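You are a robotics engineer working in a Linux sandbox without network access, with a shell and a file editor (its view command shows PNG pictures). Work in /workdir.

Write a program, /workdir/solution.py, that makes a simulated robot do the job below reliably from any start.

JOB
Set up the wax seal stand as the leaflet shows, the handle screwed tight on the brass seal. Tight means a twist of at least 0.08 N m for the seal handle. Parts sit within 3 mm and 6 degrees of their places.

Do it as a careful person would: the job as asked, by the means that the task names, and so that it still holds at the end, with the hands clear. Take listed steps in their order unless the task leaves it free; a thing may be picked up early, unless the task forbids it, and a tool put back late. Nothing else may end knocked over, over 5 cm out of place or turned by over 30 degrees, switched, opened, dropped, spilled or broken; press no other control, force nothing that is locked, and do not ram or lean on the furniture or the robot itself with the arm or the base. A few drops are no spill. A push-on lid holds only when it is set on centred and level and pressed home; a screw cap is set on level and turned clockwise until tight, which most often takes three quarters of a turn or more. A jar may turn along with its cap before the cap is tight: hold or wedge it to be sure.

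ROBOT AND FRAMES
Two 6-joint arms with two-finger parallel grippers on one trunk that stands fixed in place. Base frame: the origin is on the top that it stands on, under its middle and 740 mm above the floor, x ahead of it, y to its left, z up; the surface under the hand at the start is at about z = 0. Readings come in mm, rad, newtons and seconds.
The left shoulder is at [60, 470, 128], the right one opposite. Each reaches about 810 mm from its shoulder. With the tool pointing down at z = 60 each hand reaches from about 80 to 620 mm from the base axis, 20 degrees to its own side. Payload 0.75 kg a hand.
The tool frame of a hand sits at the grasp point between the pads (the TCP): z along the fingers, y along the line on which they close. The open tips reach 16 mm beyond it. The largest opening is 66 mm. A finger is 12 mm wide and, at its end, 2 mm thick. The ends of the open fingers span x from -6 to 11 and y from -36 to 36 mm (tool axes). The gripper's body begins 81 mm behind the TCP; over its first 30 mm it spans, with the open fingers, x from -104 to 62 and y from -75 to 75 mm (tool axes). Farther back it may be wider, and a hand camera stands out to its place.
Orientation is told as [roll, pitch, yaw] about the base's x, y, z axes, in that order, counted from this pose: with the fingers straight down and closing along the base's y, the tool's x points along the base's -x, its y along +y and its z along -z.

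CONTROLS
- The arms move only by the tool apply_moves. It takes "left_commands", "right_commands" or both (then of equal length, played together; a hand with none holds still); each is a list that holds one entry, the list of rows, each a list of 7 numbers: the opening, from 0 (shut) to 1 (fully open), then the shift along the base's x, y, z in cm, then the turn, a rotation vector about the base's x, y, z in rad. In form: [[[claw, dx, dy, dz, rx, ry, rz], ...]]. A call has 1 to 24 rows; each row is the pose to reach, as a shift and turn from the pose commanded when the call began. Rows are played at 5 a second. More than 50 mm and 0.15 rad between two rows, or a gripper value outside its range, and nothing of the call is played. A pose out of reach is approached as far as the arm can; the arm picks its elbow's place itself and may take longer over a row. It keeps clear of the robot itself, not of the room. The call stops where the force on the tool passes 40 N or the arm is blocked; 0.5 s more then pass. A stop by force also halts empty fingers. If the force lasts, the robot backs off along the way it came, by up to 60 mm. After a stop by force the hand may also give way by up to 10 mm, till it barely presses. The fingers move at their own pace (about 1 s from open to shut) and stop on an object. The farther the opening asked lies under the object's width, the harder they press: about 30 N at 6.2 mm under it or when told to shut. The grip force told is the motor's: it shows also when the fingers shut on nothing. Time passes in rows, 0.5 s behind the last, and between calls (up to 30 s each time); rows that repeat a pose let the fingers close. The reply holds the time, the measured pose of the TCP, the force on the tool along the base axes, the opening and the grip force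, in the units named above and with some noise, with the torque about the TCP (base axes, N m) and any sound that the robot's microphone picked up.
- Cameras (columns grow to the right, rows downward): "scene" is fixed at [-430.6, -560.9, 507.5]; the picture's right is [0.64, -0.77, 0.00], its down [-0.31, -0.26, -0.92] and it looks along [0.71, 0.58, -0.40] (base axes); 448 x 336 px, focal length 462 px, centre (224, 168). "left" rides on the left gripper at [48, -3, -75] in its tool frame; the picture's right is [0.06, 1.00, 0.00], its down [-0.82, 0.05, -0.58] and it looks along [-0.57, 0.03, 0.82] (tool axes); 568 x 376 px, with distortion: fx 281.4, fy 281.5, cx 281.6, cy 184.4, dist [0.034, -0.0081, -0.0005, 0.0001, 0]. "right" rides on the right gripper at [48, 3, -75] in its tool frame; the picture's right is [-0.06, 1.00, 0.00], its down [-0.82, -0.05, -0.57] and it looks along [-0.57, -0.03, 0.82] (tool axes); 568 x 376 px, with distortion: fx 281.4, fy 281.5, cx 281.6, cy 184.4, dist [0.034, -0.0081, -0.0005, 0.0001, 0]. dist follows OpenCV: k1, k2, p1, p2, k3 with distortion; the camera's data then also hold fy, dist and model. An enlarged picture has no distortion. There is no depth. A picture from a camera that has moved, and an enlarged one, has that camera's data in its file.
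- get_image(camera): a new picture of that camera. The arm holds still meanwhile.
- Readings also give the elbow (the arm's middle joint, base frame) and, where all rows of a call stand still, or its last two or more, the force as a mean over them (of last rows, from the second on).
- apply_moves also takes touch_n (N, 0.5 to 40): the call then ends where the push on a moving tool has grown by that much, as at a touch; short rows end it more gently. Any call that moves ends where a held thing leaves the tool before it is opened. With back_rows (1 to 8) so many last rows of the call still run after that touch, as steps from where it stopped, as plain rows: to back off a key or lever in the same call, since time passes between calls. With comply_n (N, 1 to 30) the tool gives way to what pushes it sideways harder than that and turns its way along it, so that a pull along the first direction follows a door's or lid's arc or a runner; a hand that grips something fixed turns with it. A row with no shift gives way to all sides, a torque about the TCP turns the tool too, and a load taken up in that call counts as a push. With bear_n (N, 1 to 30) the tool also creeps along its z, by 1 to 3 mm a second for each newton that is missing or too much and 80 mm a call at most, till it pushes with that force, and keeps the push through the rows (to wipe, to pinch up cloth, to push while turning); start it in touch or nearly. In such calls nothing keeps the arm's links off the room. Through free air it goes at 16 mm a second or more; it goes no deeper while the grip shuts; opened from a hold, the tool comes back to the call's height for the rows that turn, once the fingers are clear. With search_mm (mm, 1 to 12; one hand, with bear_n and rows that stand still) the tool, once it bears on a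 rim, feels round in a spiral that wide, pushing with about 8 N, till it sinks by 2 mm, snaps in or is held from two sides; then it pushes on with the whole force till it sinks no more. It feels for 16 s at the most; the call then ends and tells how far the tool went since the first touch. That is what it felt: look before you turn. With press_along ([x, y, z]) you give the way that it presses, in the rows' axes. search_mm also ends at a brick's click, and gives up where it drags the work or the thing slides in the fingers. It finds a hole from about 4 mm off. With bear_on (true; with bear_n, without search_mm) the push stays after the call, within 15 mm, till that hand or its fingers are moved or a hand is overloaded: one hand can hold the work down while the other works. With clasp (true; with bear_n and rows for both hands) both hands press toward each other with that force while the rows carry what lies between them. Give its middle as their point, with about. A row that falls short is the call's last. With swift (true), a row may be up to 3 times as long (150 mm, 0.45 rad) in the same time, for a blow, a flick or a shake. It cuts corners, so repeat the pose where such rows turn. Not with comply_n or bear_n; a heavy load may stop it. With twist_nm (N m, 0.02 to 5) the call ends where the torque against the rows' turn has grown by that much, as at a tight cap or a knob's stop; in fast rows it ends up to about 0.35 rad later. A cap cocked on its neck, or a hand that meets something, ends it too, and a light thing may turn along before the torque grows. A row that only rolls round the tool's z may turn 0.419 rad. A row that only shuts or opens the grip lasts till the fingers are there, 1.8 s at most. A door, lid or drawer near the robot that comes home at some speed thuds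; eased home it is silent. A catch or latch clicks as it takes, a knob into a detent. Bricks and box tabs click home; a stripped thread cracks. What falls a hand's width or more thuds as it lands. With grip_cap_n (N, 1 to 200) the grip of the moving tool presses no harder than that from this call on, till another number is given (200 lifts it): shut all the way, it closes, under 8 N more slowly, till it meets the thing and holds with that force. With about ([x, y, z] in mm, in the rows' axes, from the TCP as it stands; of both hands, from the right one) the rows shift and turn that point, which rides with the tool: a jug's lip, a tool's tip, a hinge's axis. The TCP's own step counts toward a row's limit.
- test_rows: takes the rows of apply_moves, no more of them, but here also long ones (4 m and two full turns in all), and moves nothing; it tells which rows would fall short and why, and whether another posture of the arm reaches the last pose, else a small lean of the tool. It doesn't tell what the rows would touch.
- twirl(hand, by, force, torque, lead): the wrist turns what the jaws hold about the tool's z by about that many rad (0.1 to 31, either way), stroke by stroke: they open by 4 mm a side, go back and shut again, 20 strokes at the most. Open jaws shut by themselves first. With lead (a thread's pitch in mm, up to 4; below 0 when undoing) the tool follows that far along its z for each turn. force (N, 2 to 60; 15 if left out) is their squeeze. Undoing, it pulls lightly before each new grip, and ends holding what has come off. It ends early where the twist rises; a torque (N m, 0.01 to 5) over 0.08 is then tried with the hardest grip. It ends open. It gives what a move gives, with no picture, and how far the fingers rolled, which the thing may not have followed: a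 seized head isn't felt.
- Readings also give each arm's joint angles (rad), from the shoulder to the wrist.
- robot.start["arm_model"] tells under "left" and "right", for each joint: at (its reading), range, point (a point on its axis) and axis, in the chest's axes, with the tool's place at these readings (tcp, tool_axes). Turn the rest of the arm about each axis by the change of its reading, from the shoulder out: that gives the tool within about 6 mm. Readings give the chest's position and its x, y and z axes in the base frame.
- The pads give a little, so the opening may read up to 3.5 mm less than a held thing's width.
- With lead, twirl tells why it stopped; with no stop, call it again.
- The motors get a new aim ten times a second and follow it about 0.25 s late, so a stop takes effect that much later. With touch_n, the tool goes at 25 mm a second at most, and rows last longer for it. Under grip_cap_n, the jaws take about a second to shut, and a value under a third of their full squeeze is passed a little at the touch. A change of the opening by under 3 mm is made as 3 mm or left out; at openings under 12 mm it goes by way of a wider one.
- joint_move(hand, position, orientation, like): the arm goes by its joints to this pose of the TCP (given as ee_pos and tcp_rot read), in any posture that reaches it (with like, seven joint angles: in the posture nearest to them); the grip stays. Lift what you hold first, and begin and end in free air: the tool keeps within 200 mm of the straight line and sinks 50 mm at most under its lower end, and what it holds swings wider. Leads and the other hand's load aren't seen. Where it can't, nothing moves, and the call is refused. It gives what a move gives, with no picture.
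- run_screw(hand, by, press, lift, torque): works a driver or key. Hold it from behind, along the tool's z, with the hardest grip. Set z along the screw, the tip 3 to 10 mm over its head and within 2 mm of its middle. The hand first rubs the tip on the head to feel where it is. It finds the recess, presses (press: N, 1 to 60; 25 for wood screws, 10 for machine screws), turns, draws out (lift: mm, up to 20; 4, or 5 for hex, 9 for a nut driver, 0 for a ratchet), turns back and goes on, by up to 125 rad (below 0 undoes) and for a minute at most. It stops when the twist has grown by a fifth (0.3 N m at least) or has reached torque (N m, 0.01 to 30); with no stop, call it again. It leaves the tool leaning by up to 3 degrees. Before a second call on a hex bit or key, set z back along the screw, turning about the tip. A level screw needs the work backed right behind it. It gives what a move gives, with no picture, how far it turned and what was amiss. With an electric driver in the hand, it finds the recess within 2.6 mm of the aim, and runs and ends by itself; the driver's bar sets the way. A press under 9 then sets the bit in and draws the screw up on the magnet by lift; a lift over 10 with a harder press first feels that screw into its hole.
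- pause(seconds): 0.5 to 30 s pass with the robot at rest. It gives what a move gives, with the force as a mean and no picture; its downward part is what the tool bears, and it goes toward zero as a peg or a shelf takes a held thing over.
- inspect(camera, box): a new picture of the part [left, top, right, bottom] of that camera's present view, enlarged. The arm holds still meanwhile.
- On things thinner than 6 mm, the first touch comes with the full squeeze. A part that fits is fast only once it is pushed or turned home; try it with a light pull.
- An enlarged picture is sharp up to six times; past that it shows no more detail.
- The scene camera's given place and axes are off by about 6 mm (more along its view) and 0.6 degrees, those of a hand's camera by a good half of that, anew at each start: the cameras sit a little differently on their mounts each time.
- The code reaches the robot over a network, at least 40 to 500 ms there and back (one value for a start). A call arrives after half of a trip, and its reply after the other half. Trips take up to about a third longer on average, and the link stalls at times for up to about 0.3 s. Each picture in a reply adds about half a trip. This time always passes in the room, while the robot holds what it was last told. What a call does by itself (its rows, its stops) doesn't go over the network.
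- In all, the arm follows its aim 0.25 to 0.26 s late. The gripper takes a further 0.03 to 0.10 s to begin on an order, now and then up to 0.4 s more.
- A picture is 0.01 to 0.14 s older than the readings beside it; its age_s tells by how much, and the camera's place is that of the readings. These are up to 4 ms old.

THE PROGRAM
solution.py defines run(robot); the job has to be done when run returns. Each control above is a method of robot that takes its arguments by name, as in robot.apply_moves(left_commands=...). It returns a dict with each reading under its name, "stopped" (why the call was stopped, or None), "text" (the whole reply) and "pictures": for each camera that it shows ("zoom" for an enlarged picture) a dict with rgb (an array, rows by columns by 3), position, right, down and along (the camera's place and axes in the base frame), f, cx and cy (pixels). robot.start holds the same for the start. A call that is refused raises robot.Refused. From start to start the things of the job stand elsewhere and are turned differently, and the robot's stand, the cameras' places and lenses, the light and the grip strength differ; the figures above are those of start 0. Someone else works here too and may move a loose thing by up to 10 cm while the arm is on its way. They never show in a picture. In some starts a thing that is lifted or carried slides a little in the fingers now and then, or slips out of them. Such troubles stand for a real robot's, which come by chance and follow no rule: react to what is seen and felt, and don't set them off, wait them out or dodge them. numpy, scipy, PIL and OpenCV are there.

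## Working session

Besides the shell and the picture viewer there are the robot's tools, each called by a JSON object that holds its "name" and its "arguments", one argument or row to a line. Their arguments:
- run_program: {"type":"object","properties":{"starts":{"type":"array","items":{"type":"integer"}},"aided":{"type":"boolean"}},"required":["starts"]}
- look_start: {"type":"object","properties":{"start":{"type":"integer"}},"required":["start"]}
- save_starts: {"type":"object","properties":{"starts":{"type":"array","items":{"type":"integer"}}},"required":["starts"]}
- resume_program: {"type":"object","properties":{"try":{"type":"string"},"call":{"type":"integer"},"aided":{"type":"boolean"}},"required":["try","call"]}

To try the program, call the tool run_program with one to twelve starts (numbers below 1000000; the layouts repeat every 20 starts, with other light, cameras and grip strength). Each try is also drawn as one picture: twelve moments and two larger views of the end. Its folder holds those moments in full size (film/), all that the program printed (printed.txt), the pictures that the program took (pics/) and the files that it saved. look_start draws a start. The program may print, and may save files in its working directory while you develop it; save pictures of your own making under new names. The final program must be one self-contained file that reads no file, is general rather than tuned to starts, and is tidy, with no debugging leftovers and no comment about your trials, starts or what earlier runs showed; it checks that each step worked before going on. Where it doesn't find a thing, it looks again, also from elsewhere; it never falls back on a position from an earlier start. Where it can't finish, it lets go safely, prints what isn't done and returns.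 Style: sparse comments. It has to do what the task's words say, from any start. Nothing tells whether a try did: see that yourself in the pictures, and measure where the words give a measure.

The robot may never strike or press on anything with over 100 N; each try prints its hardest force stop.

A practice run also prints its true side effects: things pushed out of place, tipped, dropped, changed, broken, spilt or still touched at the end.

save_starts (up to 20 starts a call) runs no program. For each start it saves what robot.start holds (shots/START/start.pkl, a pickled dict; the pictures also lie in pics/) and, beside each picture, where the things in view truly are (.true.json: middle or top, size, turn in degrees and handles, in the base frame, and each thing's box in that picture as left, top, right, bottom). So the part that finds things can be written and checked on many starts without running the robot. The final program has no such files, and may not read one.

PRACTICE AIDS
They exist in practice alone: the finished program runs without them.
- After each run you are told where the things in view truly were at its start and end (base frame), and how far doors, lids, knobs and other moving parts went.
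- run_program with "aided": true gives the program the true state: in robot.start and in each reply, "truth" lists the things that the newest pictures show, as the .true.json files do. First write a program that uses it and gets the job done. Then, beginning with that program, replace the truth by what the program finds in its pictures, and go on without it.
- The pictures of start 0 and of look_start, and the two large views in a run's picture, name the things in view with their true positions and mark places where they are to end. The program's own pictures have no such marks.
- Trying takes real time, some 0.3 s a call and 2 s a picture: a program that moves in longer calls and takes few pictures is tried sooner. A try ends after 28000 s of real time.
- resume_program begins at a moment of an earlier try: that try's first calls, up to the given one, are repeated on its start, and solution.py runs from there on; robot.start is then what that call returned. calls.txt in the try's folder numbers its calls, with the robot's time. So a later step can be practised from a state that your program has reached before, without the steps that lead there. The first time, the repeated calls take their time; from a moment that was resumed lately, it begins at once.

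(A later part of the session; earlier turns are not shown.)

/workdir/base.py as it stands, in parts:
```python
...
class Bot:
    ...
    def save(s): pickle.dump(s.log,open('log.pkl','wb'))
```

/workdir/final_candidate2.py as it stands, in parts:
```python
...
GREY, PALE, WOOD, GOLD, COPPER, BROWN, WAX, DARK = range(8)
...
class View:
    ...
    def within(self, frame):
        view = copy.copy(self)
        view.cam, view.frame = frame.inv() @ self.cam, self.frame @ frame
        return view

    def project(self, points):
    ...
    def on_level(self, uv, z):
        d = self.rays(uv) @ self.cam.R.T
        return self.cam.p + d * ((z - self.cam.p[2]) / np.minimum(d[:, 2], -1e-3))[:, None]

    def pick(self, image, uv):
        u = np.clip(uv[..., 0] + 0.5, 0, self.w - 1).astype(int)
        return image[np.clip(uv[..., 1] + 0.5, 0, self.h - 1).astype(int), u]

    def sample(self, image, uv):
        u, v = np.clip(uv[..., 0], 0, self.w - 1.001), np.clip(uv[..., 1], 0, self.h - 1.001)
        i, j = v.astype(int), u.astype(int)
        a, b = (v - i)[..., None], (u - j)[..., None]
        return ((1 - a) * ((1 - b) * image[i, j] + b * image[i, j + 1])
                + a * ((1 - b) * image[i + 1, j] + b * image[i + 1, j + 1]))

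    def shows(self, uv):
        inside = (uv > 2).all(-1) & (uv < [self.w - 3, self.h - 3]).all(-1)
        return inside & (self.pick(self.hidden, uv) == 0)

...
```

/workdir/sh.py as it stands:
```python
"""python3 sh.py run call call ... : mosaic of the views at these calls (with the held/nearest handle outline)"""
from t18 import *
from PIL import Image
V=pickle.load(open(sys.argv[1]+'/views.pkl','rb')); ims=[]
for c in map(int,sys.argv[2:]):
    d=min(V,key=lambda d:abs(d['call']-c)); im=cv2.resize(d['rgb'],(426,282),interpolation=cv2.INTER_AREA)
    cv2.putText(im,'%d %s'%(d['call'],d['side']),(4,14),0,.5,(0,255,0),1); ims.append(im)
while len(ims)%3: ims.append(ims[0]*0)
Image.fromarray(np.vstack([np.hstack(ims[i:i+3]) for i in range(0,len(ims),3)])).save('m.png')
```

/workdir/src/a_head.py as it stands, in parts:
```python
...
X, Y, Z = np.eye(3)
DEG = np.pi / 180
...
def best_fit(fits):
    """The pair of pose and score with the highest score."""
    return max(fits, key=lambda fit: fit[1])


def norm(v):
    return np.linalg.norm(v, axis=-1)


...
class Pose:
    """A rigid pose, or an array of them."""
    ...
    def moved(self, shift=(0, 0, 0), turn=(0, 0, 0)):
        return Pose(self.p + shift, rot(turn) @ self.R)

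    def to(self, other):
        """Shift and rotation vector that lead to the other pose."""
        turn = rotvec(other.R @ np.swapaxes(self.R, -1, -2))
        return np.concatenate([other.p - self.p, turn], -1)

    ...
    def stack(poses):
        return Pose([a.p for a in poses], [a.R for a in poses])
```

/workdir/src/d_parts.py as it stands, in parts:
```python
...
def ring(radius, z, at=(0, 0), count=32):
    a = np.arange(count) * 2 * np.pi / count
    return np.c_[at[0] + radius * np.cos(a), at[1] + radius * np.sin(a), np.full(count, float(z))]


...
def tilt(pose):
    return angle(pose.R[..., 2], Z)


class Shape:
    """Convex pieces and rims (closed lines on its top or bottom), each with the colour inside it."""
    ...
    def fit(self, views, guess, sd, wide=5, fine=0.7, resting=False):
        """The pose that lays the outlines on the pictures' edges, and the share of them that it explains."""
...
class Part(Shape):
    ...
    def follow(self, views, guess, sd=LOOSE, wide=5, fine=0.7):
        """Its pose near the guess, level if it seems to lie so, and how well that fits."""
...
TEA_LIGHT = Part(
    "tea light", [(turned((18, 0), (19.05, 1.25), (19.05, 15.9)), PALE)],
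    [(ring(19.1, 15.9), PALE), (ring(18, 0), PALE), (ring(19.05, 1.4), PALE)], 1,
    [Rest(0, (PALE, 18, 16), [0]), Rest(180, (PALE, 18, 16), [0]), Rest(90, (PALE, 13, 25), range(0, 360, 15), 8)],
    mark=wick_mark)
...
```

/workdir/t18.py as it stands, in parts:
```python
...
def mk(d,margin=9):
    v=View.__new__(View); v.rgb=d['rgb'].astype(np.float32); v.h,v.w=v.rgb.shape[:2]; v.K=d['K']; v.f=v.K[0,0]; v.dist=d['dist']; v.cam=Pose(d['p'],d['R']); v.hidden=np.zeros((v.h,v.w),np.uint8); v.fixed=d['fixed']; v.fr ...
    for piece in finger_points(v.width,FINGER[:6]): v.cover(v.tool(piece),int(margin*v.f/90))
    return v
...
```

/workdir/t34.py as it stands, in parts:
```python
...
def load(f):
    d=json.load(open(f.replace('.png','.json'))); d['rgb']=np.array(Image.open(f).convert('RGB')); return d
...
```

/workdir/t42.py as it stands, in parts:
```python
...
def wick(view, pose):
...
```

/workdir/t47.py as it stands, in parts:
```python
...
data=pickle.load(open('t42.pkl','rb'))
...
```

```bash
cd /workdir && cat > t49.py <<'E'
from t47 import *
RIM = Shape([], [(ring(radius, 15.8), PALE) for radius in (18.35, 19.05)])
def rim_fit(view, guess, sd):
    shifts = np.mgrid[-7:7.1:0.2, -0.3:0.4:0.3, -4:10.1:0.4].reshape(3, -1).T
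    slope = np.minimum(norm(norm(np.stack(np.gradient(view.tones, axis=(0, 1)), -1))), CAP)
    score = 0
    for radius, weight in RINGS:
        uv = view.project(guess(ring(radius, 15.8, count=48)) + shifts[:, None])
        score += weight * (view.pick(slope, uv) * view.shows(uv)).mean(1)
    k = score.argmax()
    pose, share = RIM.fit([view], guess.moved(shifts[k]), sd, 0.7, 0.5)
    return pose, share, score[k]/CAP, score[norm(shifts-shifts[k])>1.5].max()/CAP, shifts[k]
CAP=float(sys.argv[1]); RINGS=((17.3, -1), (18.35, 1), (18.7, -1), (19.05, 1))
allm=[];firsts=[]
for r,seq in data:
    hold=None; txt=[]
    for a,d,(first,step,share) in seq:
        v=mk(d,1); w=v.within(v.tool)
        if first or hold is None: hold=Pose(*d['hold'])
        new,sh,s1,s2,shift=rim_fit(w,hold,[1,.5,1,.02,.05,.01])
        mid=Z[None]*8; mv=new(mid)[0]-hold(mid)[0]; tl=hold.to(new)[4]/DEG; c=norm(wick(w,new)[0][:2])
        (firsts if first else allm).append(np.r_[np.abs(mv),abs(tl),sh,s1,s1-s2,c])
        if norm(mv)>(2 if first else .8) or abs(tl)>(4 if first else 2) or c>1.1 or s1<.3: txt.append('%d%s: %s %.0f sh%.2f s%.2f/%.2f w%.1f'%(d['call'],'*'*first,mv[[0,2]].round(1),tl,sh,s1,s2,c))
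        hold=new
    if txt and len(sys.argv)>2: print(r,' | '.join(txt))
print(np.percentile(allm,[0,5,50,90,100],axis=0)); print(np.percentile(firsts,[0,5,50,90,100],axis=0))
E
(python3 t49.py 0.25 v > o0.txt &  python3 t49.py 0.5 > o1.txt; wait); cut -c1-240 o0.txt; echo; cut -c1-240 o1.txt
```

```text
036_start127 48*: [-1.3  3.4] -0 sh0.54 s0.54/0.49 w0.7 | 57: [ 0.3 -1.1] -0 sh0.49 s0.51/0.50 w0.3 | 63: [-0.3  1.1] 0 sh0.50 s0.47/0.45 w0.2 | 81: [ 1.5 -2.5] -0 sh0.52 s0.48/0.47 w0.4 | 92: [-1.3  2.2] 1 sh0.46 s0.52/0.47 w0.3
036_start131 51*: [-0.6  2.7] -0 sh0.44 s0.52/0.52 w0.6
036_start132 45*: [-0.7  2.9] -0 sh0.42 s0.54/0.50 w0.1
036_start133 68: [-0.7  0.9] -1 sh0.43 s0.52/0.46 w0.5
036_start134 45*: [-1.9  2.4] -0 sh0.41 s0.53/0.52 w0.4 | 50: [-1.   1.1] 0 sh0.39 s0.60/0.52 w0.1 | 73: [ 0.8 -0.9] -1 sh0.38 s0.57/0.56 w0.5 | 86: [-1.   1.2] 0 sh0.40 s0.57/0.50 w0.1
036_start135 48*: [-1.6  4.1] -0 sh0.49 s0.47/0.45 w0.4 | 75: [-0.9  1. ] -0 sh0.44 s0.49/0.45 w0.3 | 88: [ 0.9 -1.1] -1 sh0.44 s0.47/0.43 w0.7 | 97: [-0.7  0.9] 1 sh0.45 s0.49/0.44 w0.3 | 101: [ 1.1 -1.6] 0 sh0.43 s0.53/0.47 w0.5
036_start136 50: [-0.6  1.4] -1 sh0.43 s0.56/0.50 w0.4 | 54: [-1.   1.3] 0 sh0.41 s0.48/0.46 w0.0
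036_start138 80*: [-1.6  1.7] -1 sh0.58 s0.45/0.42 w0.5
036_start139 49: [-0.2  1. ] 0 sh0.43 s0.62/0.57 w0.3
036_start140 72*: [-1.7  3.4] 0 sh0.47 s0.54/0.50 w0.1 | 81: [ 1.  -1.3] -0 sh0.33 s0.51/0.51 w0.5 | 86: [-1.2  1.5] -0 sh0.33 s0.49/0.45 w0.0
036_start147 45*: [-1.1  2. ] -0 sh0.53 s0.46/0.45 w0.7 | 74: [-0.3  0.9] 0 sh0.53 s0.43/0.37 w0.6 | 81: [ 0.2 -0.8] -0 sh0.54 s0.39/0.35 w0.3 | 90: [-0.6  1.2] -1 sh0.52 s0.43/0.40 w0.6
037_start137 45*: [-0.8  2. ] 1 sh0.53 s0.72/0.57 w0.1 | 76*: [-0.9  2.4] 0 sh0.49 s0.64/0.47 w0.5
037_start142 45*: [-1.4  2. ] 0 sh0.47 s0.59/0.55 w0.9 | 49: [-1.3  1.3] -0 sh0.42 s0.56/0.55 w0.1 | 60: [ 1.  -1.2] -0 sh0.37 s0.67/0.53 w0.7
037_start143 49: [-0.9  2.2] -0 sh0.36 s0.44/0.41 w0.8
037_start144 49*: [-1.   2.8] 0 sh0.49 s0.61/0.48 w0.5
037_start146 60: [-0.2  1.2] 0 sh0.41 s0.56/0.52 w0.4 | 70: [ 0.4 -1.1] 0 sh0.51 s0.54/0.52 w0.2
037_start148 51*: [-1.5  4.8] -0 sh0.46 s0.32/0.31 w0.9 | 56: [ 1.4 -1.5] -0 sh0.39 s0.43/0.32 w0.5
037_start149 70: [-2.1  1. ] -0 sh0.40 s0.51/0.43 w0.5
037_start150 44*: [-0.8  2.3] 0 sh0.57 s0.63/0.60 w0.6 | 49: [-4.9  3.1] 0 sh0.47 s0.61/0.50 w1.2 | 60: [ 1.1 -1.9] 0 sh0.53 s0.57/0.57 w0.5 | 75: [ 1.  -1.5] -0 sh0.55 s0.66/0.54 w0.3
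037_start151 48*: [-0.6  3.6] -0 sh0.47 s0.57/0.55 w0.7
037_start152 45*: [-1.5  2.8] -1 sh0.41 s0.54/0.51 w0.5
038_start153 45*: [-0.1  2.1] 0 sh0.44 s0.45/0.42 w0.4
038_start154 44*: [-1.5  3.4] -0 sh0.46 s0.43/0.38 w0.2 | 68: [ 0.1 -0.9] 0 sh0.46 s0.42/0.38 w0.5
038_start155 45*: [-1.8  3.8] -0 sh0.48 s0.36/0.36 w0.4 | 74: [ 0.9 -1. ] -0 sh0.38 s0.45/0.39 w0.5 | 106: [ 0.9 -1.4] 0 sh0.41 s0.41/0.41 w0.4
038_start156 48*: [-1.4  2.2] -1 sh0.42 s0.57/0.53 w0.7 | 52: [-0.7  0.8] 0 sh0.37 s0.54/0.49 w0.1 | 56: [ 0.8 -0.9] -0 sh0.42 s0.57/0.54 w0.4
038_start158 53*: [-1.5  2.5] -1 sh0.48 s0.56/0.55 w0.6 | 57: [ 1.3 -1.1] 0 sh0.48 s0.64/0.53 w0.3
038_start159 61: [ 0.5 -2.1] -1 sh0.52 s0.55/0.53 w0.5
038_start160 50*: [-1.6  4.2] -0 sh0.48 s0.48/0.46 w0.0 | 54: [ 1.2 -1.7] 0 sh0.41 s0.52/0.50 w0.4 | 64: [ 2.2 -1.3] -1 sh0.46 s0.51/0.51 w0.4
038_start161 50*: [-1.2  3. ] 1 sh0.49 s0.45/0.39 w0.5 | 72: [-0.7  0.9] -0 sh0.46 s0.48/0.41 w0.4
038_start162 84: [-0.5  0.7] -0 sh0.41 s0.61/0.54 w0.4 | 90: [-1.6  2.1] -0 sh0.43 s0.50/0.42 w0.7
038_start163 45*: [-0.7  2.1] 0 sh0.48 s0.42/0.38 w0.5 | 49: [3.5 0.8] -0 sh0.48 s0.50/0.45 w0.2 | 73: [4.9 1. ] 0 sh0.50 s0.57/0.49 w0.4 | 100: [-0.9  1.6] 0 sh0.47 s0.53/0.46 w0.4 | 115: [ 0.7 -2.4] 1 sh0.49 s0.46/0.46 w0.2
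039_start166 46*: [-0.7  1.9] 0 sh0.49 s0.63/0.53 w0.6
039_start168 49*: [-0.7  2.5] 0 sh0.51 s0.53/0.45 w0.5 | 71: [-3.2  5.1] -1 sh0.39 s0.45/0.41 w1.0 | 81: [-0.5  0.9] 0 sh0.42 s0.47/0.37 w1.3 | 86: [ 0.1 -0.2] 0 sh0.43 s0.46/0.41 w1.3
039_start169 49*: [-1.4  3.8] -0 sh0.40 s0.52/0.49 w0.0 | 54: [ 1.2 -1.2] 0 sh0.38 s0.44/0.38 w0.2
039_start170 57: [-3.5  3.2] 0 sh0.40 s0.34/0.29 w0.9 | 80: [-0.6  1. ] -0 sh0.42 s0.36/0.32 w0.8
039_start171 48*: [-0.9  2.6] -0 sh0.45 s0.55/0.51 w0.7 | 80: [-1.4  2.1] -0 sh0.35 s0.46/0.43 w0.4 | 99: [ 0.8 -0.9] -1 sh0.38 s0.46/0.38 w0.8
039_start172 54*: [-0.9  2.6] 0 sh0.53 s0.59/0.44 w0.6
039_start173 46*: [-1.7  2.5] -0 sh0.43 s0.45/0.43 w0.1 | 50: [ 0.6 -0.5] -1 sh0.40 s0.51/0.46 w0.3 | 68: [-1.   1.2] 0 sh0.40 s0.45/0.44 w0.4
039_start174 46*: [-2.2  3.3] -0 sh0.42 s0.44/0.40 w0.2 | 65: [ 0.9 -1. ] -0 sh0.35 s0.47/0.45 w0.4
039_start175 47*: [-1.4  3.4] -0 sh0.44 s0.52/0.48 w0.7
039_start176 44*: [-2.2  3.5] -0 sh0.50 s0.52/0.49 w0.6 | 48: [ 0.9 -0.9] -0 sh0.45 s0.49/0.46 w0.4
055_start189 47*: [-1.3  2.5] -0 sh0.36 s0.57/0.53 w0.3
055_start307 46*: [-0.6  2.3] -0 sh0.45 s0.45/0.42 w1.1
055_start315 71*: [-2.   2.4] 0 sh0.48 s0.58/0.53 w0.0 | 80: [ 1.  -1.2] -1 sh0.52 s0.50/0.49 w0.7
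055_start339 49*: [-0.1  2.1] -1 sh0.51 s0.52/0.50 w0.2 | 57: [-1.   1.4] 0 sh0.39 s0.54/0.49 w0.5
055_start382 46*: [-1.8  2.9] -0 sh0.45 s0.50/0.48 w0.3 | 60: [-0.4  1.1] -1 sh0.41 s0.55/0.47 w0.7
055_start394 48*: [-3.8  5.2] -0 sh0.36 s0.39/0.38 w0.1 | 53: [ 1.8 -1.9] 0 sh0.44 s0.39/0.33 w0.8
055_start416 49*: [-2.4  4.3] 0 sh0.34 s0.52/0.50 w0.1
055_start419 79: [-0.3  0.8] -1 sh0.59 s0.58/0.55 w0.4
055_start444 54*: [-1.3  4.1] 0 sh0.44 s0.50/0.46 w0.2 | 59: [ 1.3 -1.8] 0 sh0.51 s0.55/0.48 w0.5
055_start473 46*: [-2.   3.1] -0 sh0.38 s0.50/0.47 w0.2
061_start190 44*: [-1.   2.6] 0 sh0.52 s0.61/0.47 w0.7 | 83: [ 0.5 -1.4] -0 sh0.51 s0.53/0.52 w0.6
061_start191 47*: [-0.4  2.9] -1 sh0.50 s0.53/0.49 w0.3 | 51: [-1.1 -3. ] 0 sh0.23 s0.30/0.29 w3.2 | 55: [-0.6  0.7] -0 sh0.25 s0.38/0.37 w2.7 | 75: [-3.1  1.2] -1 sh0.35 s0.40/0.38 w1.2 | 81: [ 1.2 -1.8] -1 sh0.43 s0.45/0.44 w0.7
061_start192 44*: [-1.5  3.3] -0 sh0.40 s0.56/0.51 w0.4 | 48: [ 1.1 -1.4] 0 sh0.38 s0.60/0.53 w0.1
061_start326 48*: [-0.5  3.2] -1 sh0.46 s0.59/0.51 w0.4 | 53: [-0.9  1.2] 0 sh0.34 s0.62/0.45 w0.1
061_start353 51*: [-1.4  4.3] -0 sh0.50 s0.62/0.50 w0.4 | 55: [ 1.2 -1.6] -0 sh0.46 s0.49/0.47 w0.4
061_start355 44*: [-1.2  1.8] -0 sh0.54 s0.37/0.33 w0.4 | 59: [-1.2  1.4] 0 sh0.39 s0.42/0.40 w0.4
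061_start372 50*: [-1.3  3.8] 0 sh0.42 s0.58/0.52 w0.2
061_start387 47*: [-1.1  3. ] -0 sh0.45 s0.62/0.51 w0.7
061_start390 45*: [-1.   2.6] 1 sh0.59 s0.49/0.39 w0.4 | 50: [-0.8  2. ] -1 sh0.37 s0.43/0.42 w1.2 | 54: [ 0.6 -1.7] 0 sh0.52 s0.43/0.42 w0.5
061_start400 44*: [-1.7  3.9] 0 sh0.47 s0.45/0.43 w0.3 | 48: [ 1.2 -1.5] -0 sh0.39 s0.51/0.44 w0.6
061_start401 54: [ 0.3 -1. ] -1 sh0.49 s0.45/0.39 w0.2 | 94: [-0.   3.7] -0 sh0.43 s0.47/0.41 w0.3 | 129: [-0.6  1.2] -0 sh0.46 s0.41/0.40 w0.8 | 137: [-0.4  0.6] -1 sh0.43 s0.44/0.37 w0.6
061_start428 63*: [-1.2  2.7] -1 sh0.47 s0.40/0.39 w0.4 | 90: [-1.4  1.7] -0 sh0.31 s0.40/0.35 w0.3
064_start193 47*: [-1.4  2. ] -0 sh0.46 s0.52/0.42 w0.5 | 51: [-0.5  4.3] 0 sh0.47 s0.50/0.42 w0.2 | 55: [ 1.1 -1.4] -0 sh0.47 s0.50/0.49 w0.7 | 74: [-2.2  3.2] -0 sh0.40 s0.45/0.38 w0.9 | 78: [-0.   0.4] 0 sh0.39 s0.50/0.41 w1.2 | 83: [ 0.
064_start194 42*: [-0.6  2.3] -0 sh0.42 s0.52/0.50 w0.4 | 82: [-1.4  1.8] -0 sh0.42 s0.52/0.49 w0.1
064_start195 46*: [-1.6  3.4] 0 sh0.42 s0.49/0.44 w0.4 | 51: [ 0.8 -0.9] -0 sh0.36 s0.53/0.47 w0.6
064_start196 50*: [-2.2  3.4] 0 sh0.44 s0.42/0.37 w0.4 | 54: [ 1.  -1.2] -0 sh0.40 s0.46/0.40 w0.5 | 79: [-1.4  1.7] -0 sh0.42 s0.42/0.36 w0.1 | 97: [ 0.9 -1. ] -0 sh0.39 s0.42/0.38 w0.5 | 104: [-0.7  0.7] 0 sh0.43 s0.43/0.40 w0.2 | 112: [ 
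064_start197 77*: [-0.7  2.4] 0 sh0.55 s0.44/0.38 w0.6
064_start198 111*: [-1.8  1.9] -0 sh0.52 s0.51/0.48 w0.5 | 115: [ 1.1 -1.2] 0 sh0.47 s0.61/0.55 w0.1
064_start204 45*: [-0.5  2.6] 0 sh0.54 s0.59/0.49 w0.5
064_start205 47*: [-0.5  2.1] 0 sh0.55 s0.59/0.49 w0.4
064_start207 47*: [-1.5  2.4] 0 sh0.47 s0.55/0.48 w0.1
064_start508 75: [-2.   3.2] 0 sh0.43 s0.51/0.42 w0.9
064_start514 45*: [-2.5  2.7] -0 sh0.47 s0.48/0.46 w0.2 | 50: [ 1.2 -1.6] -0 sh0.46 s0.48/0.48 w0.5 | 54: [-0.5  0.7] -0 sh0.47 s0.46/0.45 w0.7
065_start198 87: [-2.6 -1.5] 0 sh0.45 s0.58/0.57 w0.2 | 91: [-0.6  1.9] -1 sh0.53 s0.59/0.54 w0.4 | 238*: [-1.1  2.8] -0 sh0.41 s0.49/0.47 w0.8
065_start213 53: [-1.7  2.9] 0 sh0.41 s0.45/0.41 w0.2
065_start218 96: [3.7 0.3] 0 sh0.50 s0.66/0.61 w0.2
065_start233 46*: [-0.7  2.5] -1 sh0.44 s0.51/0.46 w0.4 | 51: [-0.9  1.3] 0 sh0.34 s0.56/0.53 w0.3 | 93: [ 1.2 -1.6] 0 sh0.40 s0.51/0.50 w0.5 | 115: [-1.2  1.4] -0 sh0.42 s0.52/0.47 w0.1
065_start238 127*: [-1.2  2.1] -1 sh0.56 s0.49/0.48 w0.5 | 131: [2.8 0.8] 1 sh0.51 s0.84/0.70 w0.2
[[0.   0.   0.   0.   0.23 0.3  0.   0.  ]
 [0.01 0.   0.03 0.03 0.36 0.39 0.01 0.14]
 [0.16 0.05 0.3  0.23 0.44 0.52 0.06 0.42]
 [1.15 0.29 1.47 0.61 0.52 0.63 0.13 0.81]
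 [4.88 0.43 5.09 1.22 0.63 0.84 0.21 3.23]]
[[0.04 0.   0.04 0.01 0.34 0.32 0.   0.  ]
 [0.23 0.02 0.75 0.05 0.4  0.4  0.01 0.1 ]
 [0.87 0.2  2.38 0.35 0.48 0.52 0.04 0.45]
 [1.81 0.34 3.79 0.81 0.56 0.61 0.1  0.7 ]
 [3.83 0.39 5.18 1.33 0.62 0.72 0.17 1.12]]

[[0.   0.   0.   0.01 0.29 0.4  0.   0.  ]
 [0.01 0.   0.02 0.04 0.38 0.55 0.01 0.1 ]
 [0.14 0.03 0.22 0.21 0.47 0.69 0.07 0.4 ]
 [1.01 0.22 2.78 0.61 0.54 0.8  0.17 0.63]
 [4.87 0.49 5.23 1.86 0.66 0.93 0.3  3.35]]
[[0.   0.   0.   0.01 0.36 0.49 0.   0.  ]
 [0.08 0.01 0.16 0.06 0.42 0.54 0.   0.1 ]
 [0.46 0.09 1.18 0.34 0.52 0.66 0.07 0.41]
 [1.13 0.32 2.77 0.73 0.59 0.8  0.14 0.67]
 [2.66 0.36 4.01 1.55 0.66 0.93 0.26 1.02]]
```

```bash
cd /workdir && cat > t50.py <<'E'
from t47 import *
from PIL import Image
ims=[]
rng=np.random.default_rng(1)
D=dict(data)
pick=[('065_start198',1),('065_start218',1),('061_start191',1),('061_start191',3),('037_start150',1),('039_start168',2),('037_start148',1),('055_start394',0)]+[(data[k][0],int(rng.integers(3))) for k in rng.choice(len(data),12,replace=False)]
for r,k in pick:
    a,d,_=D[r][k]; v=mk(d,1); w=v.within(v.tool); hold=Pose(*d['hold'])
    soft=np.log(cv2.GaussianBlur(v.rgb,(0,0),1.2)+8); warmth=soft[...,0]-soft[...,2]
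    wax=np.median(w.pick(warmth,w.project(hold(ring(10,15.6)))))
    im=np.clip((warmth-wax)/.1*128+160,0,255).astype('u1')[:376,96:472]
    ims.append(cv2.resize(im,(250,250),interpolation=cv2.INTER_AREA))
Image.fromarray(np.vstack([np.hstack(ims[i:i+5]) for i in range(0,len(ims),5)])).save('m.png')
E
python3 t50.py
```

```text
(no output)
```

View /workdir/m.png

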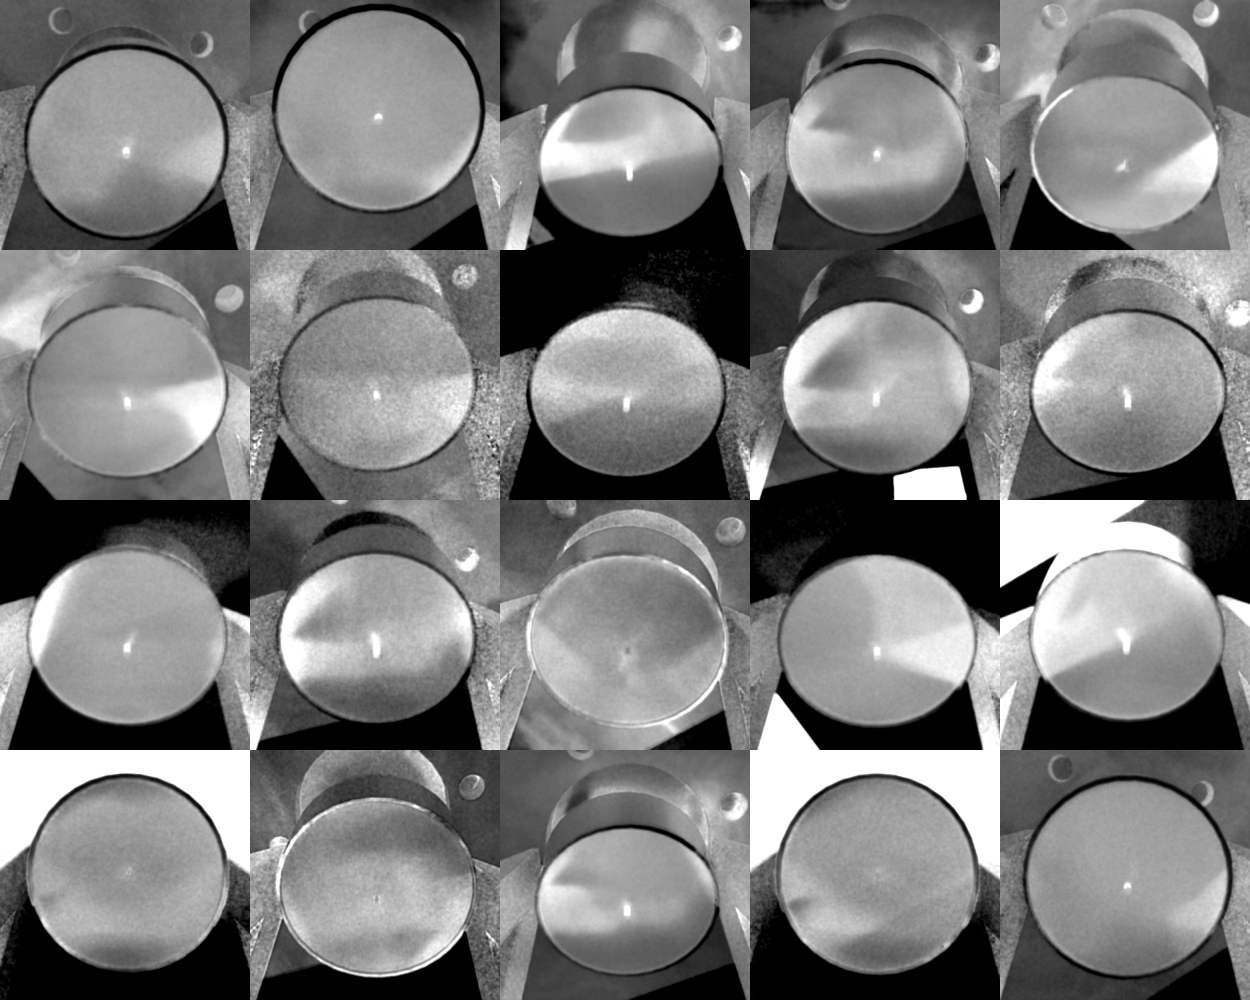

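```bash
cd /workdir && cat > t51.py <<'E'
from t47 import *
R0=18.3; TH=.03; LUM=8
def wax_fit(view, guess, sd):
    log = np.log(cv2.GaussianBlur(view.rgb, (0, 0), 1.2) + 8)
    tones = np.dstack([log[..., 0] - log[..., 2], log.mean(2) / LUM])
    top = guess @ Pose(Z * 15.6)
    uv = view.project(top(np.arange(9, 27, 0.1)[:, None, None] * ring(1, 0, count=90)))
    along = cv2.blur(view.sample(tones, uv), (3, 1))
    change = norm(along[6:] - along[:-6])
    peaks = (change[:-1] > np.maximum(change[1:], TH)) & view.shows(uv[3:-4])
    edge = uv[peaks.argmax(0) + 3, np.arange(90)][peaks.any(0)]
    def misses(x):
        return norm(view.within(top.moved(*np.split(x * sd, 2))).on_level(edge, 0)) - R0
    x = np.zeros(6)
    for tol in (4, 1.5, 0.5, 0.15):
        x = least_squares(lambda x: np.r_[np.arctan(misses(x) / tol), x], x).x
    return top.moved(*np.split(x * sd, 2)) @ Pose(-Z * 15.6), (np.abs(misses(x)) < 0.25).sum() / 90
if __name__=='__main__':
  TH=float(sys.argv[1]); LUM=float(sys.argv[2])
  allm=[];firsts=[];t=time.time()
  for r,seq in data:
    hold=None; txt=[]
    for a,d,(first,step,share) in seq:
        v=mk(d,1); w=v.within(v.tool)
        if first or hold is None: hold=Pose(*d['hold'])
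        new,sh=wax_fit(w,hold,np.array([3,.5,3,.02,.05,.001]))
        mid=Z[None]*8; mv=new(mid)[0]-hold(mid)[0]; tl=hold.to(new)[4]/DEG; c=norm(wick(w,new)[0][:2])
        (firsts if first else allm).append(np.r_[mv,tl,sh,c])
        if norm(mv)>(2.2 if first else .8) or abs(tl)>(4 if first else 2) or c>1.1 or sh<.4: txt.append('%d%s: %s %.0f sh%.2f w%.1f'%(d['call'],'*'*first,mv[[0,2]].round(1),tl,sh,c))
        hold=new
    if txt and len(sys.argv)>3: print(r[4:],' | '.join(txt))
  print(np.percentile(allm,[1,10,50,90,99],axis=0)); print(np.percentile(firsts,[1,10,50,90,99],axis=0), time.time()-t)
E
(python3 t51.py 0.03 8 > o0.txt &  python3 t51.py 0.04 8 > o1.txt; wait); cut -c1-200 o0.txt; cut -c1-240 o1.txt
```

```text
[[-2.25 -0.42 -1.08 -3.61  0.44  0.1 ]
 [-0.52 -0.1  -0.45 -1.11  0.56  0.14]
 [ 0.01  0.   -0.01  0.05  0.67  0.32]
 [ 0.27  0.09  1.01  0.92  0.71  0.54]
 [ 1.42  0.48  3.37  4.09  0.76  0.78]]
[[-0.7  -0.45 -4.83 -3.24  0.43  0.09]
 [-0.42 -0.15 -1.71 -1.15  0.49  0.2 ]
 [ 0.24  0.07 -0.75  0.03  0.6   0.36]
 [ 0.75  0.31  0.04  1.04  0.67  0.63]
 [ 1.85  0.56  0.87  3.1   0.7   1.36]] 14.804790496826172
[[-2.41 -0.52 -1.   -4.12  0.39  0.1 ]
 [-0.51 -0.11 -0.4  -1.05  0.54  0.14]
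 [ 0.    0.   -0.01  0.04  0.68  0.32]
 [ 0.24  0.1   1.    0.95  0.71  0.54]
 [ 1.4   0.42  3.18  4.43  0.76  0.8 ]]
[[-0.62 -0.48 -4.82 -2.5   0.43  0.09]
 [-0.37 -0.15 -2.07 -1.01  0.5   0.2 ]
 [ 0.32  0.07 -0.89  0.07  0.61  0.36]
 [ 0.79  0.3  -0.06  1.09  0.68  0.72]
 [ 1.84  0.44  0.52  3.81  0.7   1.15]] 14.08269715309143
```

```bash
cd /workdir && cat > t52.py <<'E'
from t47 import *
def wax_fit(view, guess, sd, dbg=None):
    log = np.log(cv2.GaussianBlur(view.rgb, (0, 0), BL) + 8)
    tones = np.dstack([log[..., 0] - log[..., 2], log.mean(2) / LUM])
    top = guess @ Pose(Z * 15.6)
    uv = view.project(top(np.arange(9, 27, 0.1)[:, None, None] * ring(1, 0, count=N)))
    along = cv2.blur(view.sample(tones, uv), (AV, 1))
    change = norm(along[W:] - along[:-W])
    if MODE: hit = (change > TH) & view.shows(uv[W:]); off=W
    else: hit = (change[:-1] > np.maximum(change[1:], TH)) & view.shows(uv[W//2:-W//2-1]); off=W//2
    edge = uv[hit.argmax(0) + off, np.arange(N)][hit.any(0)]
    def misses(x):
        return norm(view.within(top.moved(*np.split(x * sd, 2))).on_level(edge, 0)) - R0
    x = np.zeros(6)
    for tol in (4, 1.5, 0.5, 0.15):
        x = least_squares(lambda x: np.r_[np.arctan(misses(x) / tol), x], x).x
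    return top.moved(*np.split(x * sd, 2)) @ Pose(-Z * 15.6), (np.abs(misses(x)) < 0.25).sum() / N
VS=[[(mk(d,1),Pose(*d['hold']),first,d['call']) for a,d,(first,step,share) in seq] for r,seq in data]
VS=[[(v.within(v.tool),)+tuple(x) for v,*x in seq] for seq in VS]
def test(show=False):
  allm=[];firsts=[];sec=[]
  for (r,_),seq in zip(data,VS):
    hold=None; txt=[]; pf=False
    for w,h,first,call in seq:
        if first or hold is None: hold=h
        new,sh=wax_fit(w,hold,np.array([3,.5,3,.02,.05,.001]))
        mid=Z[None]*8; mv=new(mid)[0]-hold(mid)[0]; tl=hold.to(new)[4]/DEG
        (firsts if first else sec if pf else allm).append(np.r_[mv[[0,2]],tl,sh]); pf=first
        if norm(mv)>(2 if first else .9) or abs(tl)>(4 if first else 2.5) or sh<.4: txt.append('%d%s: %s %.0f %.2f'%(call,'*'*first,mv[[0,2]].round(1),tl,sh))
        hold=new
    if txt and show: print(r[4:],' | '.join(txt))
  f=lambda a:' '.join('%.2f/%.2f/%.2f'%tuple(np.percentile(c,[10,50,90])) for c in np.array(a).T)
  print(MODE,TH,LUM,W,BL,AV,'\n first',f(firsts),'\n second',f(sec),'\n later',f(allm),flush=True)
if __name__=='__main__':
  for s in sys.argv[1:]:
    MODE,TH,LUM,W,BL,AV,N,R0,SHOW=eval(s); test(SHOW)
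E
(python3 t52.py 1,.03,8,6,1.2,3,90,18.3,0 1,.025,12,4,1,5,180,18.3,0  1,.04,8,6,1.2,3,180,18.3,0 > o0.txt &  python3 t52.py 0,.02,8,4,1,5,180,18.3,0 0,.02,4,2,1,5,180,18.3,0 0,.015,8,2,.8,7,180,18.3,0 > o1.txt; wait); cut -c1-200 o0.txt; cut -c1-240 o1.txt
```

```text
1 0.03 8 6 1.2 3 
 first -0.80/-0.15/0.38 -1.03/-0.03/0.79 -0.66/0.23/1.27 0.59/0.67/0.70 
 second -0.74/-0.19/0.39 -0.01/0.48/1.22 -1.20/0.00/1.35 0.60/0.69/0.71 
 later -0.18/0.02/0.25 -0.49/-0.05/0.28 -0.68/0.02/0.85 0.59/0.67/0.71
1 0.025 12 4 1 5 
 first -0.74/-0.10/0.48 -1.12/-0.02/0.73 -0.59/0.12/1.51 0.59/0.68/0.71 
 second -0.88/-0.15/0.60 -0.38/0.45/1.38 -1.38/0.08/1.32 0.59/0.68/0.72 
 later -0.20/0.02/0.24 -0.42/-0.05/0.25 -0.74/0.02/0.65 0.57/0.68/0.72
1 0.04 8 6 1.2 3 
 first -0.57/0.09/0.70 -1.57/-0.42/0.31 -0.73/0.18/1.49 0.58/0.68/0.70 
 second -0.96/-0.21/0.49 -0.16/0.46/1.53 -1.49/-0.10/1.10 0.56/0.68/0.71 
 later -0.17/0.03/0.22 -0.38/-0.06/0.23 -0.58/0.06/0.61 0.54/0.68/0.71
0 0.02 8 4 1 5 
 first -0.96/0.01/0.50 -1.27/-0.39/1.09 -1.98/-0.06/1.69 0.51/0.58/0.68 
 second -0.87/-0.24/0.96 -0.55/0.46/1.29 -2.33/-0.35/2.03 0.56/0.63/0.70 
 later -0.37/0.02/0.44 -0.72/-0.04/0.57 -1.38/0.06/1.49 0.51/0.59/0.69
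0 0.02 4 2 1 5 
 first -1.02/-0.18/0.47 -1.05/-0.07/1.20 -1.25/0.15/1.53 0.52/0.59/0.66 
 second -1.13/-0.06/0.78 -0.79/0.21/1.64 -1.98/0.06/1.79 0.52/0.61/0.69 
 later -0.30/0.01/0.28 -0.34/-0.01/0.43 -1.02/0.02/0.81 0.52/0.61/0.67
0 0.015 8 2 0.8 7 
 first -0.63/-0.02/0.48 -1.37/-0.29/0.66 -0.92/-0.01/0.84 0.53/0.60/0.69 
 second -1.19/-0.08/0.66 -0.50/0.25/1.18 -1.38/0.17/2.16 0.51/0.61/0.70 
 later -0.46/0.00/0.50 -0.67/-0.01/0.71 -1.50/0.02/1.30 0.51/0.60/0.67
```

```bash
cd /workdir && python3 t52.py 1,.03,8,6,1.2,3,90,18.3,1 | cut -c1-170
```

```text
start127 53: [-0.2  1. ] 1 0.68 | 57: [-0.  -1.1] -2 0.59
start131 55: [-0.5 -0.7] -3 0.66
start135 97: [-0.8  1.3] -1 0.59 | 108: [ 0.7 -1.4] 2 0.64
start147 74: [-0.7  1. ] -2 0.67
start143 49: [-0.6  1. ] -1 0.70
start148 56: [0.8 0.5] -0 0.67
start149 70: [-1.6  0.2] 1 0.69
start150 49: [-4.7  2.5] -1 0.48 | 53: [ 2.3 -3. ] 5 0.63 | 79: [-0.8  1.7] -1 0.56
start153 49: [-0.5  0.9] -1 0.70
start154 53: [-0.4  0.8] -1 0.59 | 68: [ 0.6 -1.1] 2 0.59
start160 64: [ 1.6 -0.3] -3 0.68
start162 90: [-0.2 -0.1] 3 0.68
start163 49: [2.4 2.7] -3 0.74 | 73: [4.5 1.6] -1 0.80 | 100: [ 0.2 -0.1] 3 0.76
start167 50: [-0.4  1.1] -0 0.70
start168 71: [-0.1  0.3] 4 0.63
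start169 54: [-0.4  1. ] -1 0.69
start170 57: [-2.2  0.8] 2 0.69
start173 50: [-0.6  1.1] -1 0.69
start175 47*: [-1.1  2. ] -1 0.66 | 52: [ 0.6 -0.7] 1 0.72
start189 47*: [-1.9  2.2] -2 0.67 | 56: [ 0.6 -0.8] 2 0.63
start307 51: [-0.2  1. ] 1 0.68 | 55: [-0.6 -0.5] -3 0.50
start315 71*: [ 0.3 -2.3] -0 0.64 | 76: [-0.5  1. ] 1 0.42
start415 56*: [ 0.7 -2.7] -0 0.67 | 61: [-0.7  1. ] -2 0.44 | 65: [ 0.1 -0.4] 0 0.39 | 71: [-0.2  1.1] 1 0.47
start444 59: [ 0.6 -0.1] 3 0.68 | 63: [ 0.5 -0.9] 1 0.59 | 69: [ 0.4 -0.9] -2 0.53
start459 90: [-0.5  0.8] -2 0.59
start473 51: [ 1.4 -2.4] 2 0.49 | 55: [ 0.5 -0.9] 2 0.40 | 60: [-2.1  2.9] -5 0.49
start190 49: [-0.3  1. ] -0 0.58
start191 51: [-5.8  2.2] 5 0.70 | 75: [-0.4 -0.9] -16 0.70
start326 75: [-1.   1.7] -3 0.64
start353 55: [-0.5  0.9] -1 0.71
start372 54: [-0.6  1. ] -1 0.68
start390 50: [-0.5  1.3] -1 0.62
start400 52: [-0.6  0.8] -1 0.58 | 57: [ 0.7 -1. ] 1 0.61
start401 94: [0.8 1.8] 0 0.70
start193 51: [0.6 2.8] 0 0.73 | 74: [ 0.  -0.1] 5 0.73
start194 47: [-0.9  1.6] -1 0.63 | 82: [-0.7  0.9] -2 0.61
start197 52: [-2.2  3.5] 2 0.56
start198 111*: [ 0.5 -1.6] 4 0.60 | 115: [-1.3  1.2] -5 0.70
start199 48: [-0.7  0.9] -0 0.68
start207 52: [-0.2  1. ] 0 0.62
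start508 75: [ 0.1 -0.2] 4 0.63
start193 46*: [-0.4 -2.1] -1 0.60
start198 87: [-3.3  0.6] -1 0.72
start218 96: [2.7 1.6] -4 0.76
start233 51: [-0.5  1. ] -1 0.66 | 93: [-1.   1.6] -2 0.66
start238 131: [1.2 2.6] -6 0.76
1 0.03 8 6 1.2 3 
 first -0.80/-0.15/0.38 -1.03/-0.03/0.79 -0.66/0.23/1.27 0.59/0.67/0.70 
 second -0.74/-0.19/0.39 -0.01/0.48/1.22 -1.20/0.00/1.35 0.60/0.69/0.71 
 later -0.18/0.02/0.25 -0.49/-0.05/0.28 -0.68/0.02/0.85 0.59/0.67/0.71
```

```bash
cd /workdir && cat t36.py | head -30; cat > t53.py <<'E'
from t42 import *
data=pickle.load(open('t45.pkl','rb'))
if sys.argv[1]=='1': TEA_LIGHT.rims.insert(1,(ring(18.35,15.6),PALE))
P=TEA_LIGHT; M=[];S=[]
for name,a,d,p,share,seats in data:
    vs=[mk(a,1),mk(d,1)]
    pose,sh=P.follow(vs,Pose(p+[1,-1,0])); M.append([norm(pose.p-p),sh,tilt(pose)/DEG])
    for a,d,ok,miss in seats[:1]:
        views=[mk(a,1),mk(d,1)]; goal=Pose(Z*23)
        seated = P.fit(views, goal, [0.5, 0.5, 0.5, 0.01, 0.01, 0.02], 2)
        other = best_fit(P.fit(views, g, [4, 4, 4, 0.15, 0.15, 0.1]) for g in (goal, goal.moved(Z * 7)))
        m=goal.to(seated[0]); o=goal.to(other[0])
        S.append([seated[1],other[1]-seated[1],norm(m[:3]),norm(o[:3]),norm(o[3:5])/DEG])
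        if ok!='True' or '218' in name or seated[1]<.45 or other[1]-seated[1]>.06: print(name,ok,'%.2f %.2f'%(seated[1],other[1]),m[:3],o[:3],(o[3:5]/DEG).round())
print(np.percentile(M,[0,5,25,50,95,100],axis=0).T); print(np.percentile(S,[0,5,25,50,95,100],axis=0).T)
E
(python3 t53.py 0 > o0.txt &  python3 t53.py 1 > o1.txt; wait); cat o0.txt o1.txt
```

```text
from t18 import *
from PIL import Image
V=pickle.load(open(sys.argv[1]+'/views.pkl','rb'))
p=np.array(eval(sys.argv[2]),float); ims=[]
for i,d in enumerate(V):
    if d['K'][0,0]>400 or d['call']>int(sys.argv[3]): continue
    v=mk(d); uv=v.project(p[None])
    if v.shows(uv)[0]:
        u,w=uv[0].astype(int); pad=np.pad(d['rgb'],((60,60),(60,60),(0,0))); col=np.pad(v.colours[...,[BROWN,GOLD,DARK]],((60,60),(60,60),(0,0)))
        im=np.vstack([pad[w:w+120,u:u+120],(col[w:w+120,u:u+120]*255).astype('u1')]); im=cv2.resize(im,None,fx=1.6,fy=1.6)
        ims.append(im); f=HANDLE.find([v],True)
        print(i,d['call'],d['side'],d['fixed'],d['grey'],v.cam.p,HANDLE.spots(HANDLE.rests[0],[v],4).tolist(),f[0] and f[0].p,'%.2f'%f[1])
Image.fromarray(np.hstack(ims)).save('m.png')
036_start127 True 0.57 0.71 [ 0.06  0.02 -0.81] [ 1.84  0.19 -2.9 ] [1. 1.]
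036_start139 True 0.61 0.68 [ 0.31 -0.26 -1.04] [ 1.1   1.12 -0.89] [ 7. -4.]
036_start147 True 0.51 0.59 [ 0.05  0.06 -1.18] [ 1.11 -1.2  -3.95] [-2.  1.]
038_start159 True 0.56 0.64 [ 0.34  0.2  -0.6 ] [ 0.69  2.11 -0.16] [10. -2.]
039_start169 True 0.62 0.69 [ 0.08 -0.26 -0.93] [ 1.94 -0.31 -3.08] [-0. -0.]
055_start307 True 0.52 0.65 [ 0.07  0.31 -0.99] [ 1.22  0.49 -2.53] [1. 1.]
055_start444 True 0.47 0.58 [ 0.25  0.4  -0.77] [ 2.    0.64 -2.92] [1. 0.]
061_start390 True 0.47 0.57 [ 0.54 -0.52 -0.29] [ 1.31 -0.13 -2.2 ] [-0.  2.]
064_start207 True 0.52 0.63 [-0.09 -0.16 -0.66] [ 1.38 -0.14 -2.44] [1. 1.]
065_start198 False 0.14 0.59 [ 0.3  -0.33  0.14] [ 5.75 -3.58  6.07] [-11. -13.]
065_start218 True 0.47 0.52 [-0.6   0.97 -1.03] [2.03 0.95 1.8 ] [ -2. -10.]
065_start238 True 0.49 0.57 [ 0.17  0.62 -0.45] [0.34 0.65 0.34] [-1.  0.]
[[ 0.    0.01  0.04  0.07  0.39  6.6 ]
 [ 0.28  0.53  0.64  0.72  0.82  0.94]
 [ 0.    0.    0.01  0.03  0.09 10.12]]
[[ 0.14  0.49  0.57  0.62  0.74  0.79]
 [-0.05 -0.02 -0.    0.01  0.11  0.45]
 [ 0.16  0.21  0.37  0.57  1.37  1.6 ]
 [ 0.14  0.24  0.54  0.79  3.58  9.09]
 [ 0.04  0.16  0.64  1.76  6.54 17.01]]
039_start165 True 0.42 0.41 [-0.04  0.41 -0.33] [-0.29  0.16 -0.31] [-1.  1.]
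039_start168 True 0.44 0.53 [ 0.06 -0.12 -0.14] [-0.79  0.07 -0.6 ] [1. 3.]
039_start171 True 0.45 0.44 [0.11 0.66 0.12] [ 0.22 -0.56  0.11] [-5.  1.]
055_start473 True 0.40 0.40 [ 0.02  0.09 -0.05] [ 0.28 -0.24  0.4 ] [-1.  0.]
064_start195 True 0.43 0.45 [0.29 0.27 0.02] [0.41 0.02 0.21] [-1.  0.]
065_start198 False 0.17 0.51 [ 0.44 -0.62  0.42] [ 5.27 -3.2   6.32] [-12. -10.]
065_start218 True 0.38 0.46 [-0.32  0.67 -0.48] [1.76 0.51 2.29] [-3. -9.]
065_start238 True 0.47 0.54 [0.31 0.69 0.09] [0.18 0.9  0.21] [0. 1.]
[[0.   0.02 0.05 0.09 0.25 0.5 ]
 [0.47 0.51 0.57 0.6  0.68 0.72]
 [0.   0.   0.01 0.02 0.06 0.1 ]]
[[ 0.17  0.43  0.49  0.54  0.61  0.63]
 [-0.07 -0.03 -0.01  0.    0.05  0.33]
 [ 0.06  0.15  0.34  0.5   0.83  0.89]
 [ 0.1   0.28  0.49  0.67  2.81  8.83]
 [ 0.04  0.15  0.64  1.13  5.36 15.82]]
```

```bash
cd /workdir && sed -n '174,225p' runs/065_start198/log.txt | grep -v 'straight ->' | sed 's/  */ /g' | cut -c1-150; python3 sh.py runs/065_start198 228 238 242 247 251 256
```

```text
 221 plan -> tea light right grasp [-0.84 3.8 47.28] [155.5 -66.7 29. ] lean 21 goal [ 0. 0. 23.] [ 0. 0. 120.] True
 224 find -> spoon [-81.89 156.53 21.62] [-4.4 2.9 0.7] 0.54
 224 find -> seal [-49.43 84.27 22.54] [-47.4 -7.4 158.9] 0.35
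 227 find -> spoon [-81.47 156.18 22.12] [-4.7 4.4 1.6] 0.48
 227 find -> seal [ 9.9 85.33 30. ] [ 0. -0. -0.1] 0.46
 228 follow tea light 3 [ 6.43 -3.56 28.68] [-24.9 8.7 139.4] moved [0.08 0.21 0.1 0.63 0.61 7.6 ] 0.44
 228 measure -> tea light [ 6.43 -3.56 28.68] [-24.9 8.7 139.4] tilt 20 0.44
 228 take right tea light 
 229 grip -> 47 47.1
 235 grip -> 0 37.0
 238 gripped -> tea light* [ 0.45 0.21 0.09 -1.57 2.99 0.39] 0.54
 238 check_hold -> tea light part [ 6.58 -4.94 42.98] [-27.9 12.7 137.9] stand [0.12 0.39 0. ] [ 0. 0. -0.1]
 238 seat right 
 239 CALL apply_moves {} stopped in row 3 (right hand): the held thing left the tool; the commanded pose is now the measured one | stopped in row 3 (r
 239 seat TROUBLE a move was stopped: stopped in row 3 (right hand): the held thing left the tool; the commanded pose is now the measured one
 239 move TROUBLE a move was stopped: stopped in row 3 (right hand): the held thing left the tool; the commanded pose is now the measured one
 239 empty_hands 
 240 grip -> 0 0.0
 242 grip -> 66.0 66.0
 242 review 
 242 search tea light 
 245 find -> tea light [-96.89 189.06 29.03] [10.5 98. -8.5] 0.43
 246 follow tea light 2 [-96.62 188.55 29.41] [10.1 99.8 -8.6] moved [ 0.27 -0.51 0.39 -0.14 1.87 0.27] 0.10
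 246 measure -> tea light [-81.3 191.61 25.88] [-100.3 13. 134.7] tilt 73 0.25
 248 find -> tea light [198.8 -10.31 20.55] [-132.8 1.7 119.1] 0.50
 249 follow tea light 2 [197.94 -11.14 20.75] [-134.4 1.7 119. ] moved [-0.85 -0.83 0.2 -0.82 -0.73 0.77] 0.40
 249 measure -> tea light [197.94 -11.14 20.75] [-134.4 1.7 119. ] tilt 97 0.40
 253 find -> tea light [182.79 33.56 18.53] [ 3.1 80.1 -3.7] 0.39
 254 follow tea light 2 [182.93 33.37 18.56] [ 3.1 80.3 -3.1] moved [ 0.14 -0.18 0.02 0.37 0.16 0.42] 0.31
 254 measure -> tea light [198.73 30.41 21.39] [-135.7 4.6 113.7] tilt 100 0.39
 258 find -> tea light [-76.96 196.47 27.05] [ 121.3 12.1 -121.3] 0.46
 259 follow tea light 2 [-77.32 195.49 27.05] [ 122. 10.8 -122. ] moved [-0.36 -0.98 -0. -0. -0. -1.21] 0.12
 259 measure -> tea light [-93.03 192.34 27.05] [-9.8 89.6 9.8] tilt 90 0.29
 266 find -> tea light [ 195.42 -245.53 19.05] [ 70.2 68.7 -70.2] 0.45
 267 follow tea light 2 [ 193.87 -246.27 19.05] [ 70.2 68.7 -70.2] moved [-1.54 -0.73 -0. -0.03 0. 0.01] 0.25
 267 measure -> tea light [ 193.87 -246.27 19.05] [ 70.2 68.7 -70.2] tilt 90 0.25
 271 find -> tea light [-93.66 191.79 30.45] [ -3.8 106.1 3.1] 0.43
 272 follow tea light 2 [-93.98 192.66 30.52] [ -3.9 106.3 2.7] moved [-0.32 0.87 0.07 -0.33 0.22 -0.1 ] 0.10
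 272 measure -> tea light [-77.93 194.06 25.77] [ 104.5 4.2 -142.9] tilt 72 0.27
 276 find -> tea light [-18.7 104.64 42.78] [128.1 111.6 -16.2] 0.32
 279 find -> tea light [ 177.73 -238.76 18.13] [ 1.1 75.6 -1.7] 0.35
 280 follow tea light 2 [ 177.83 -238.41 18.2 ] [ 1.4 75.7 -2.2] moved [ 0.09 0.35 0.08 -0.05 0.08 -0.62] 0.34
 280 measure -> tea light [ 194.1 -239.09 21.84] [-139.1 3.9 111.5] tilt 103 0.37
 283 find -> tea light [-103.95 199.91 25.01] [-10.4 80.7 11.4] 0.38
 284 follow tea light 2 [-104.25 201.08 27.05] [-10.5 89.6 10.5] moved [-0.3 1.17 2.04 -1.61 8.58 -0.86] 0.19
```

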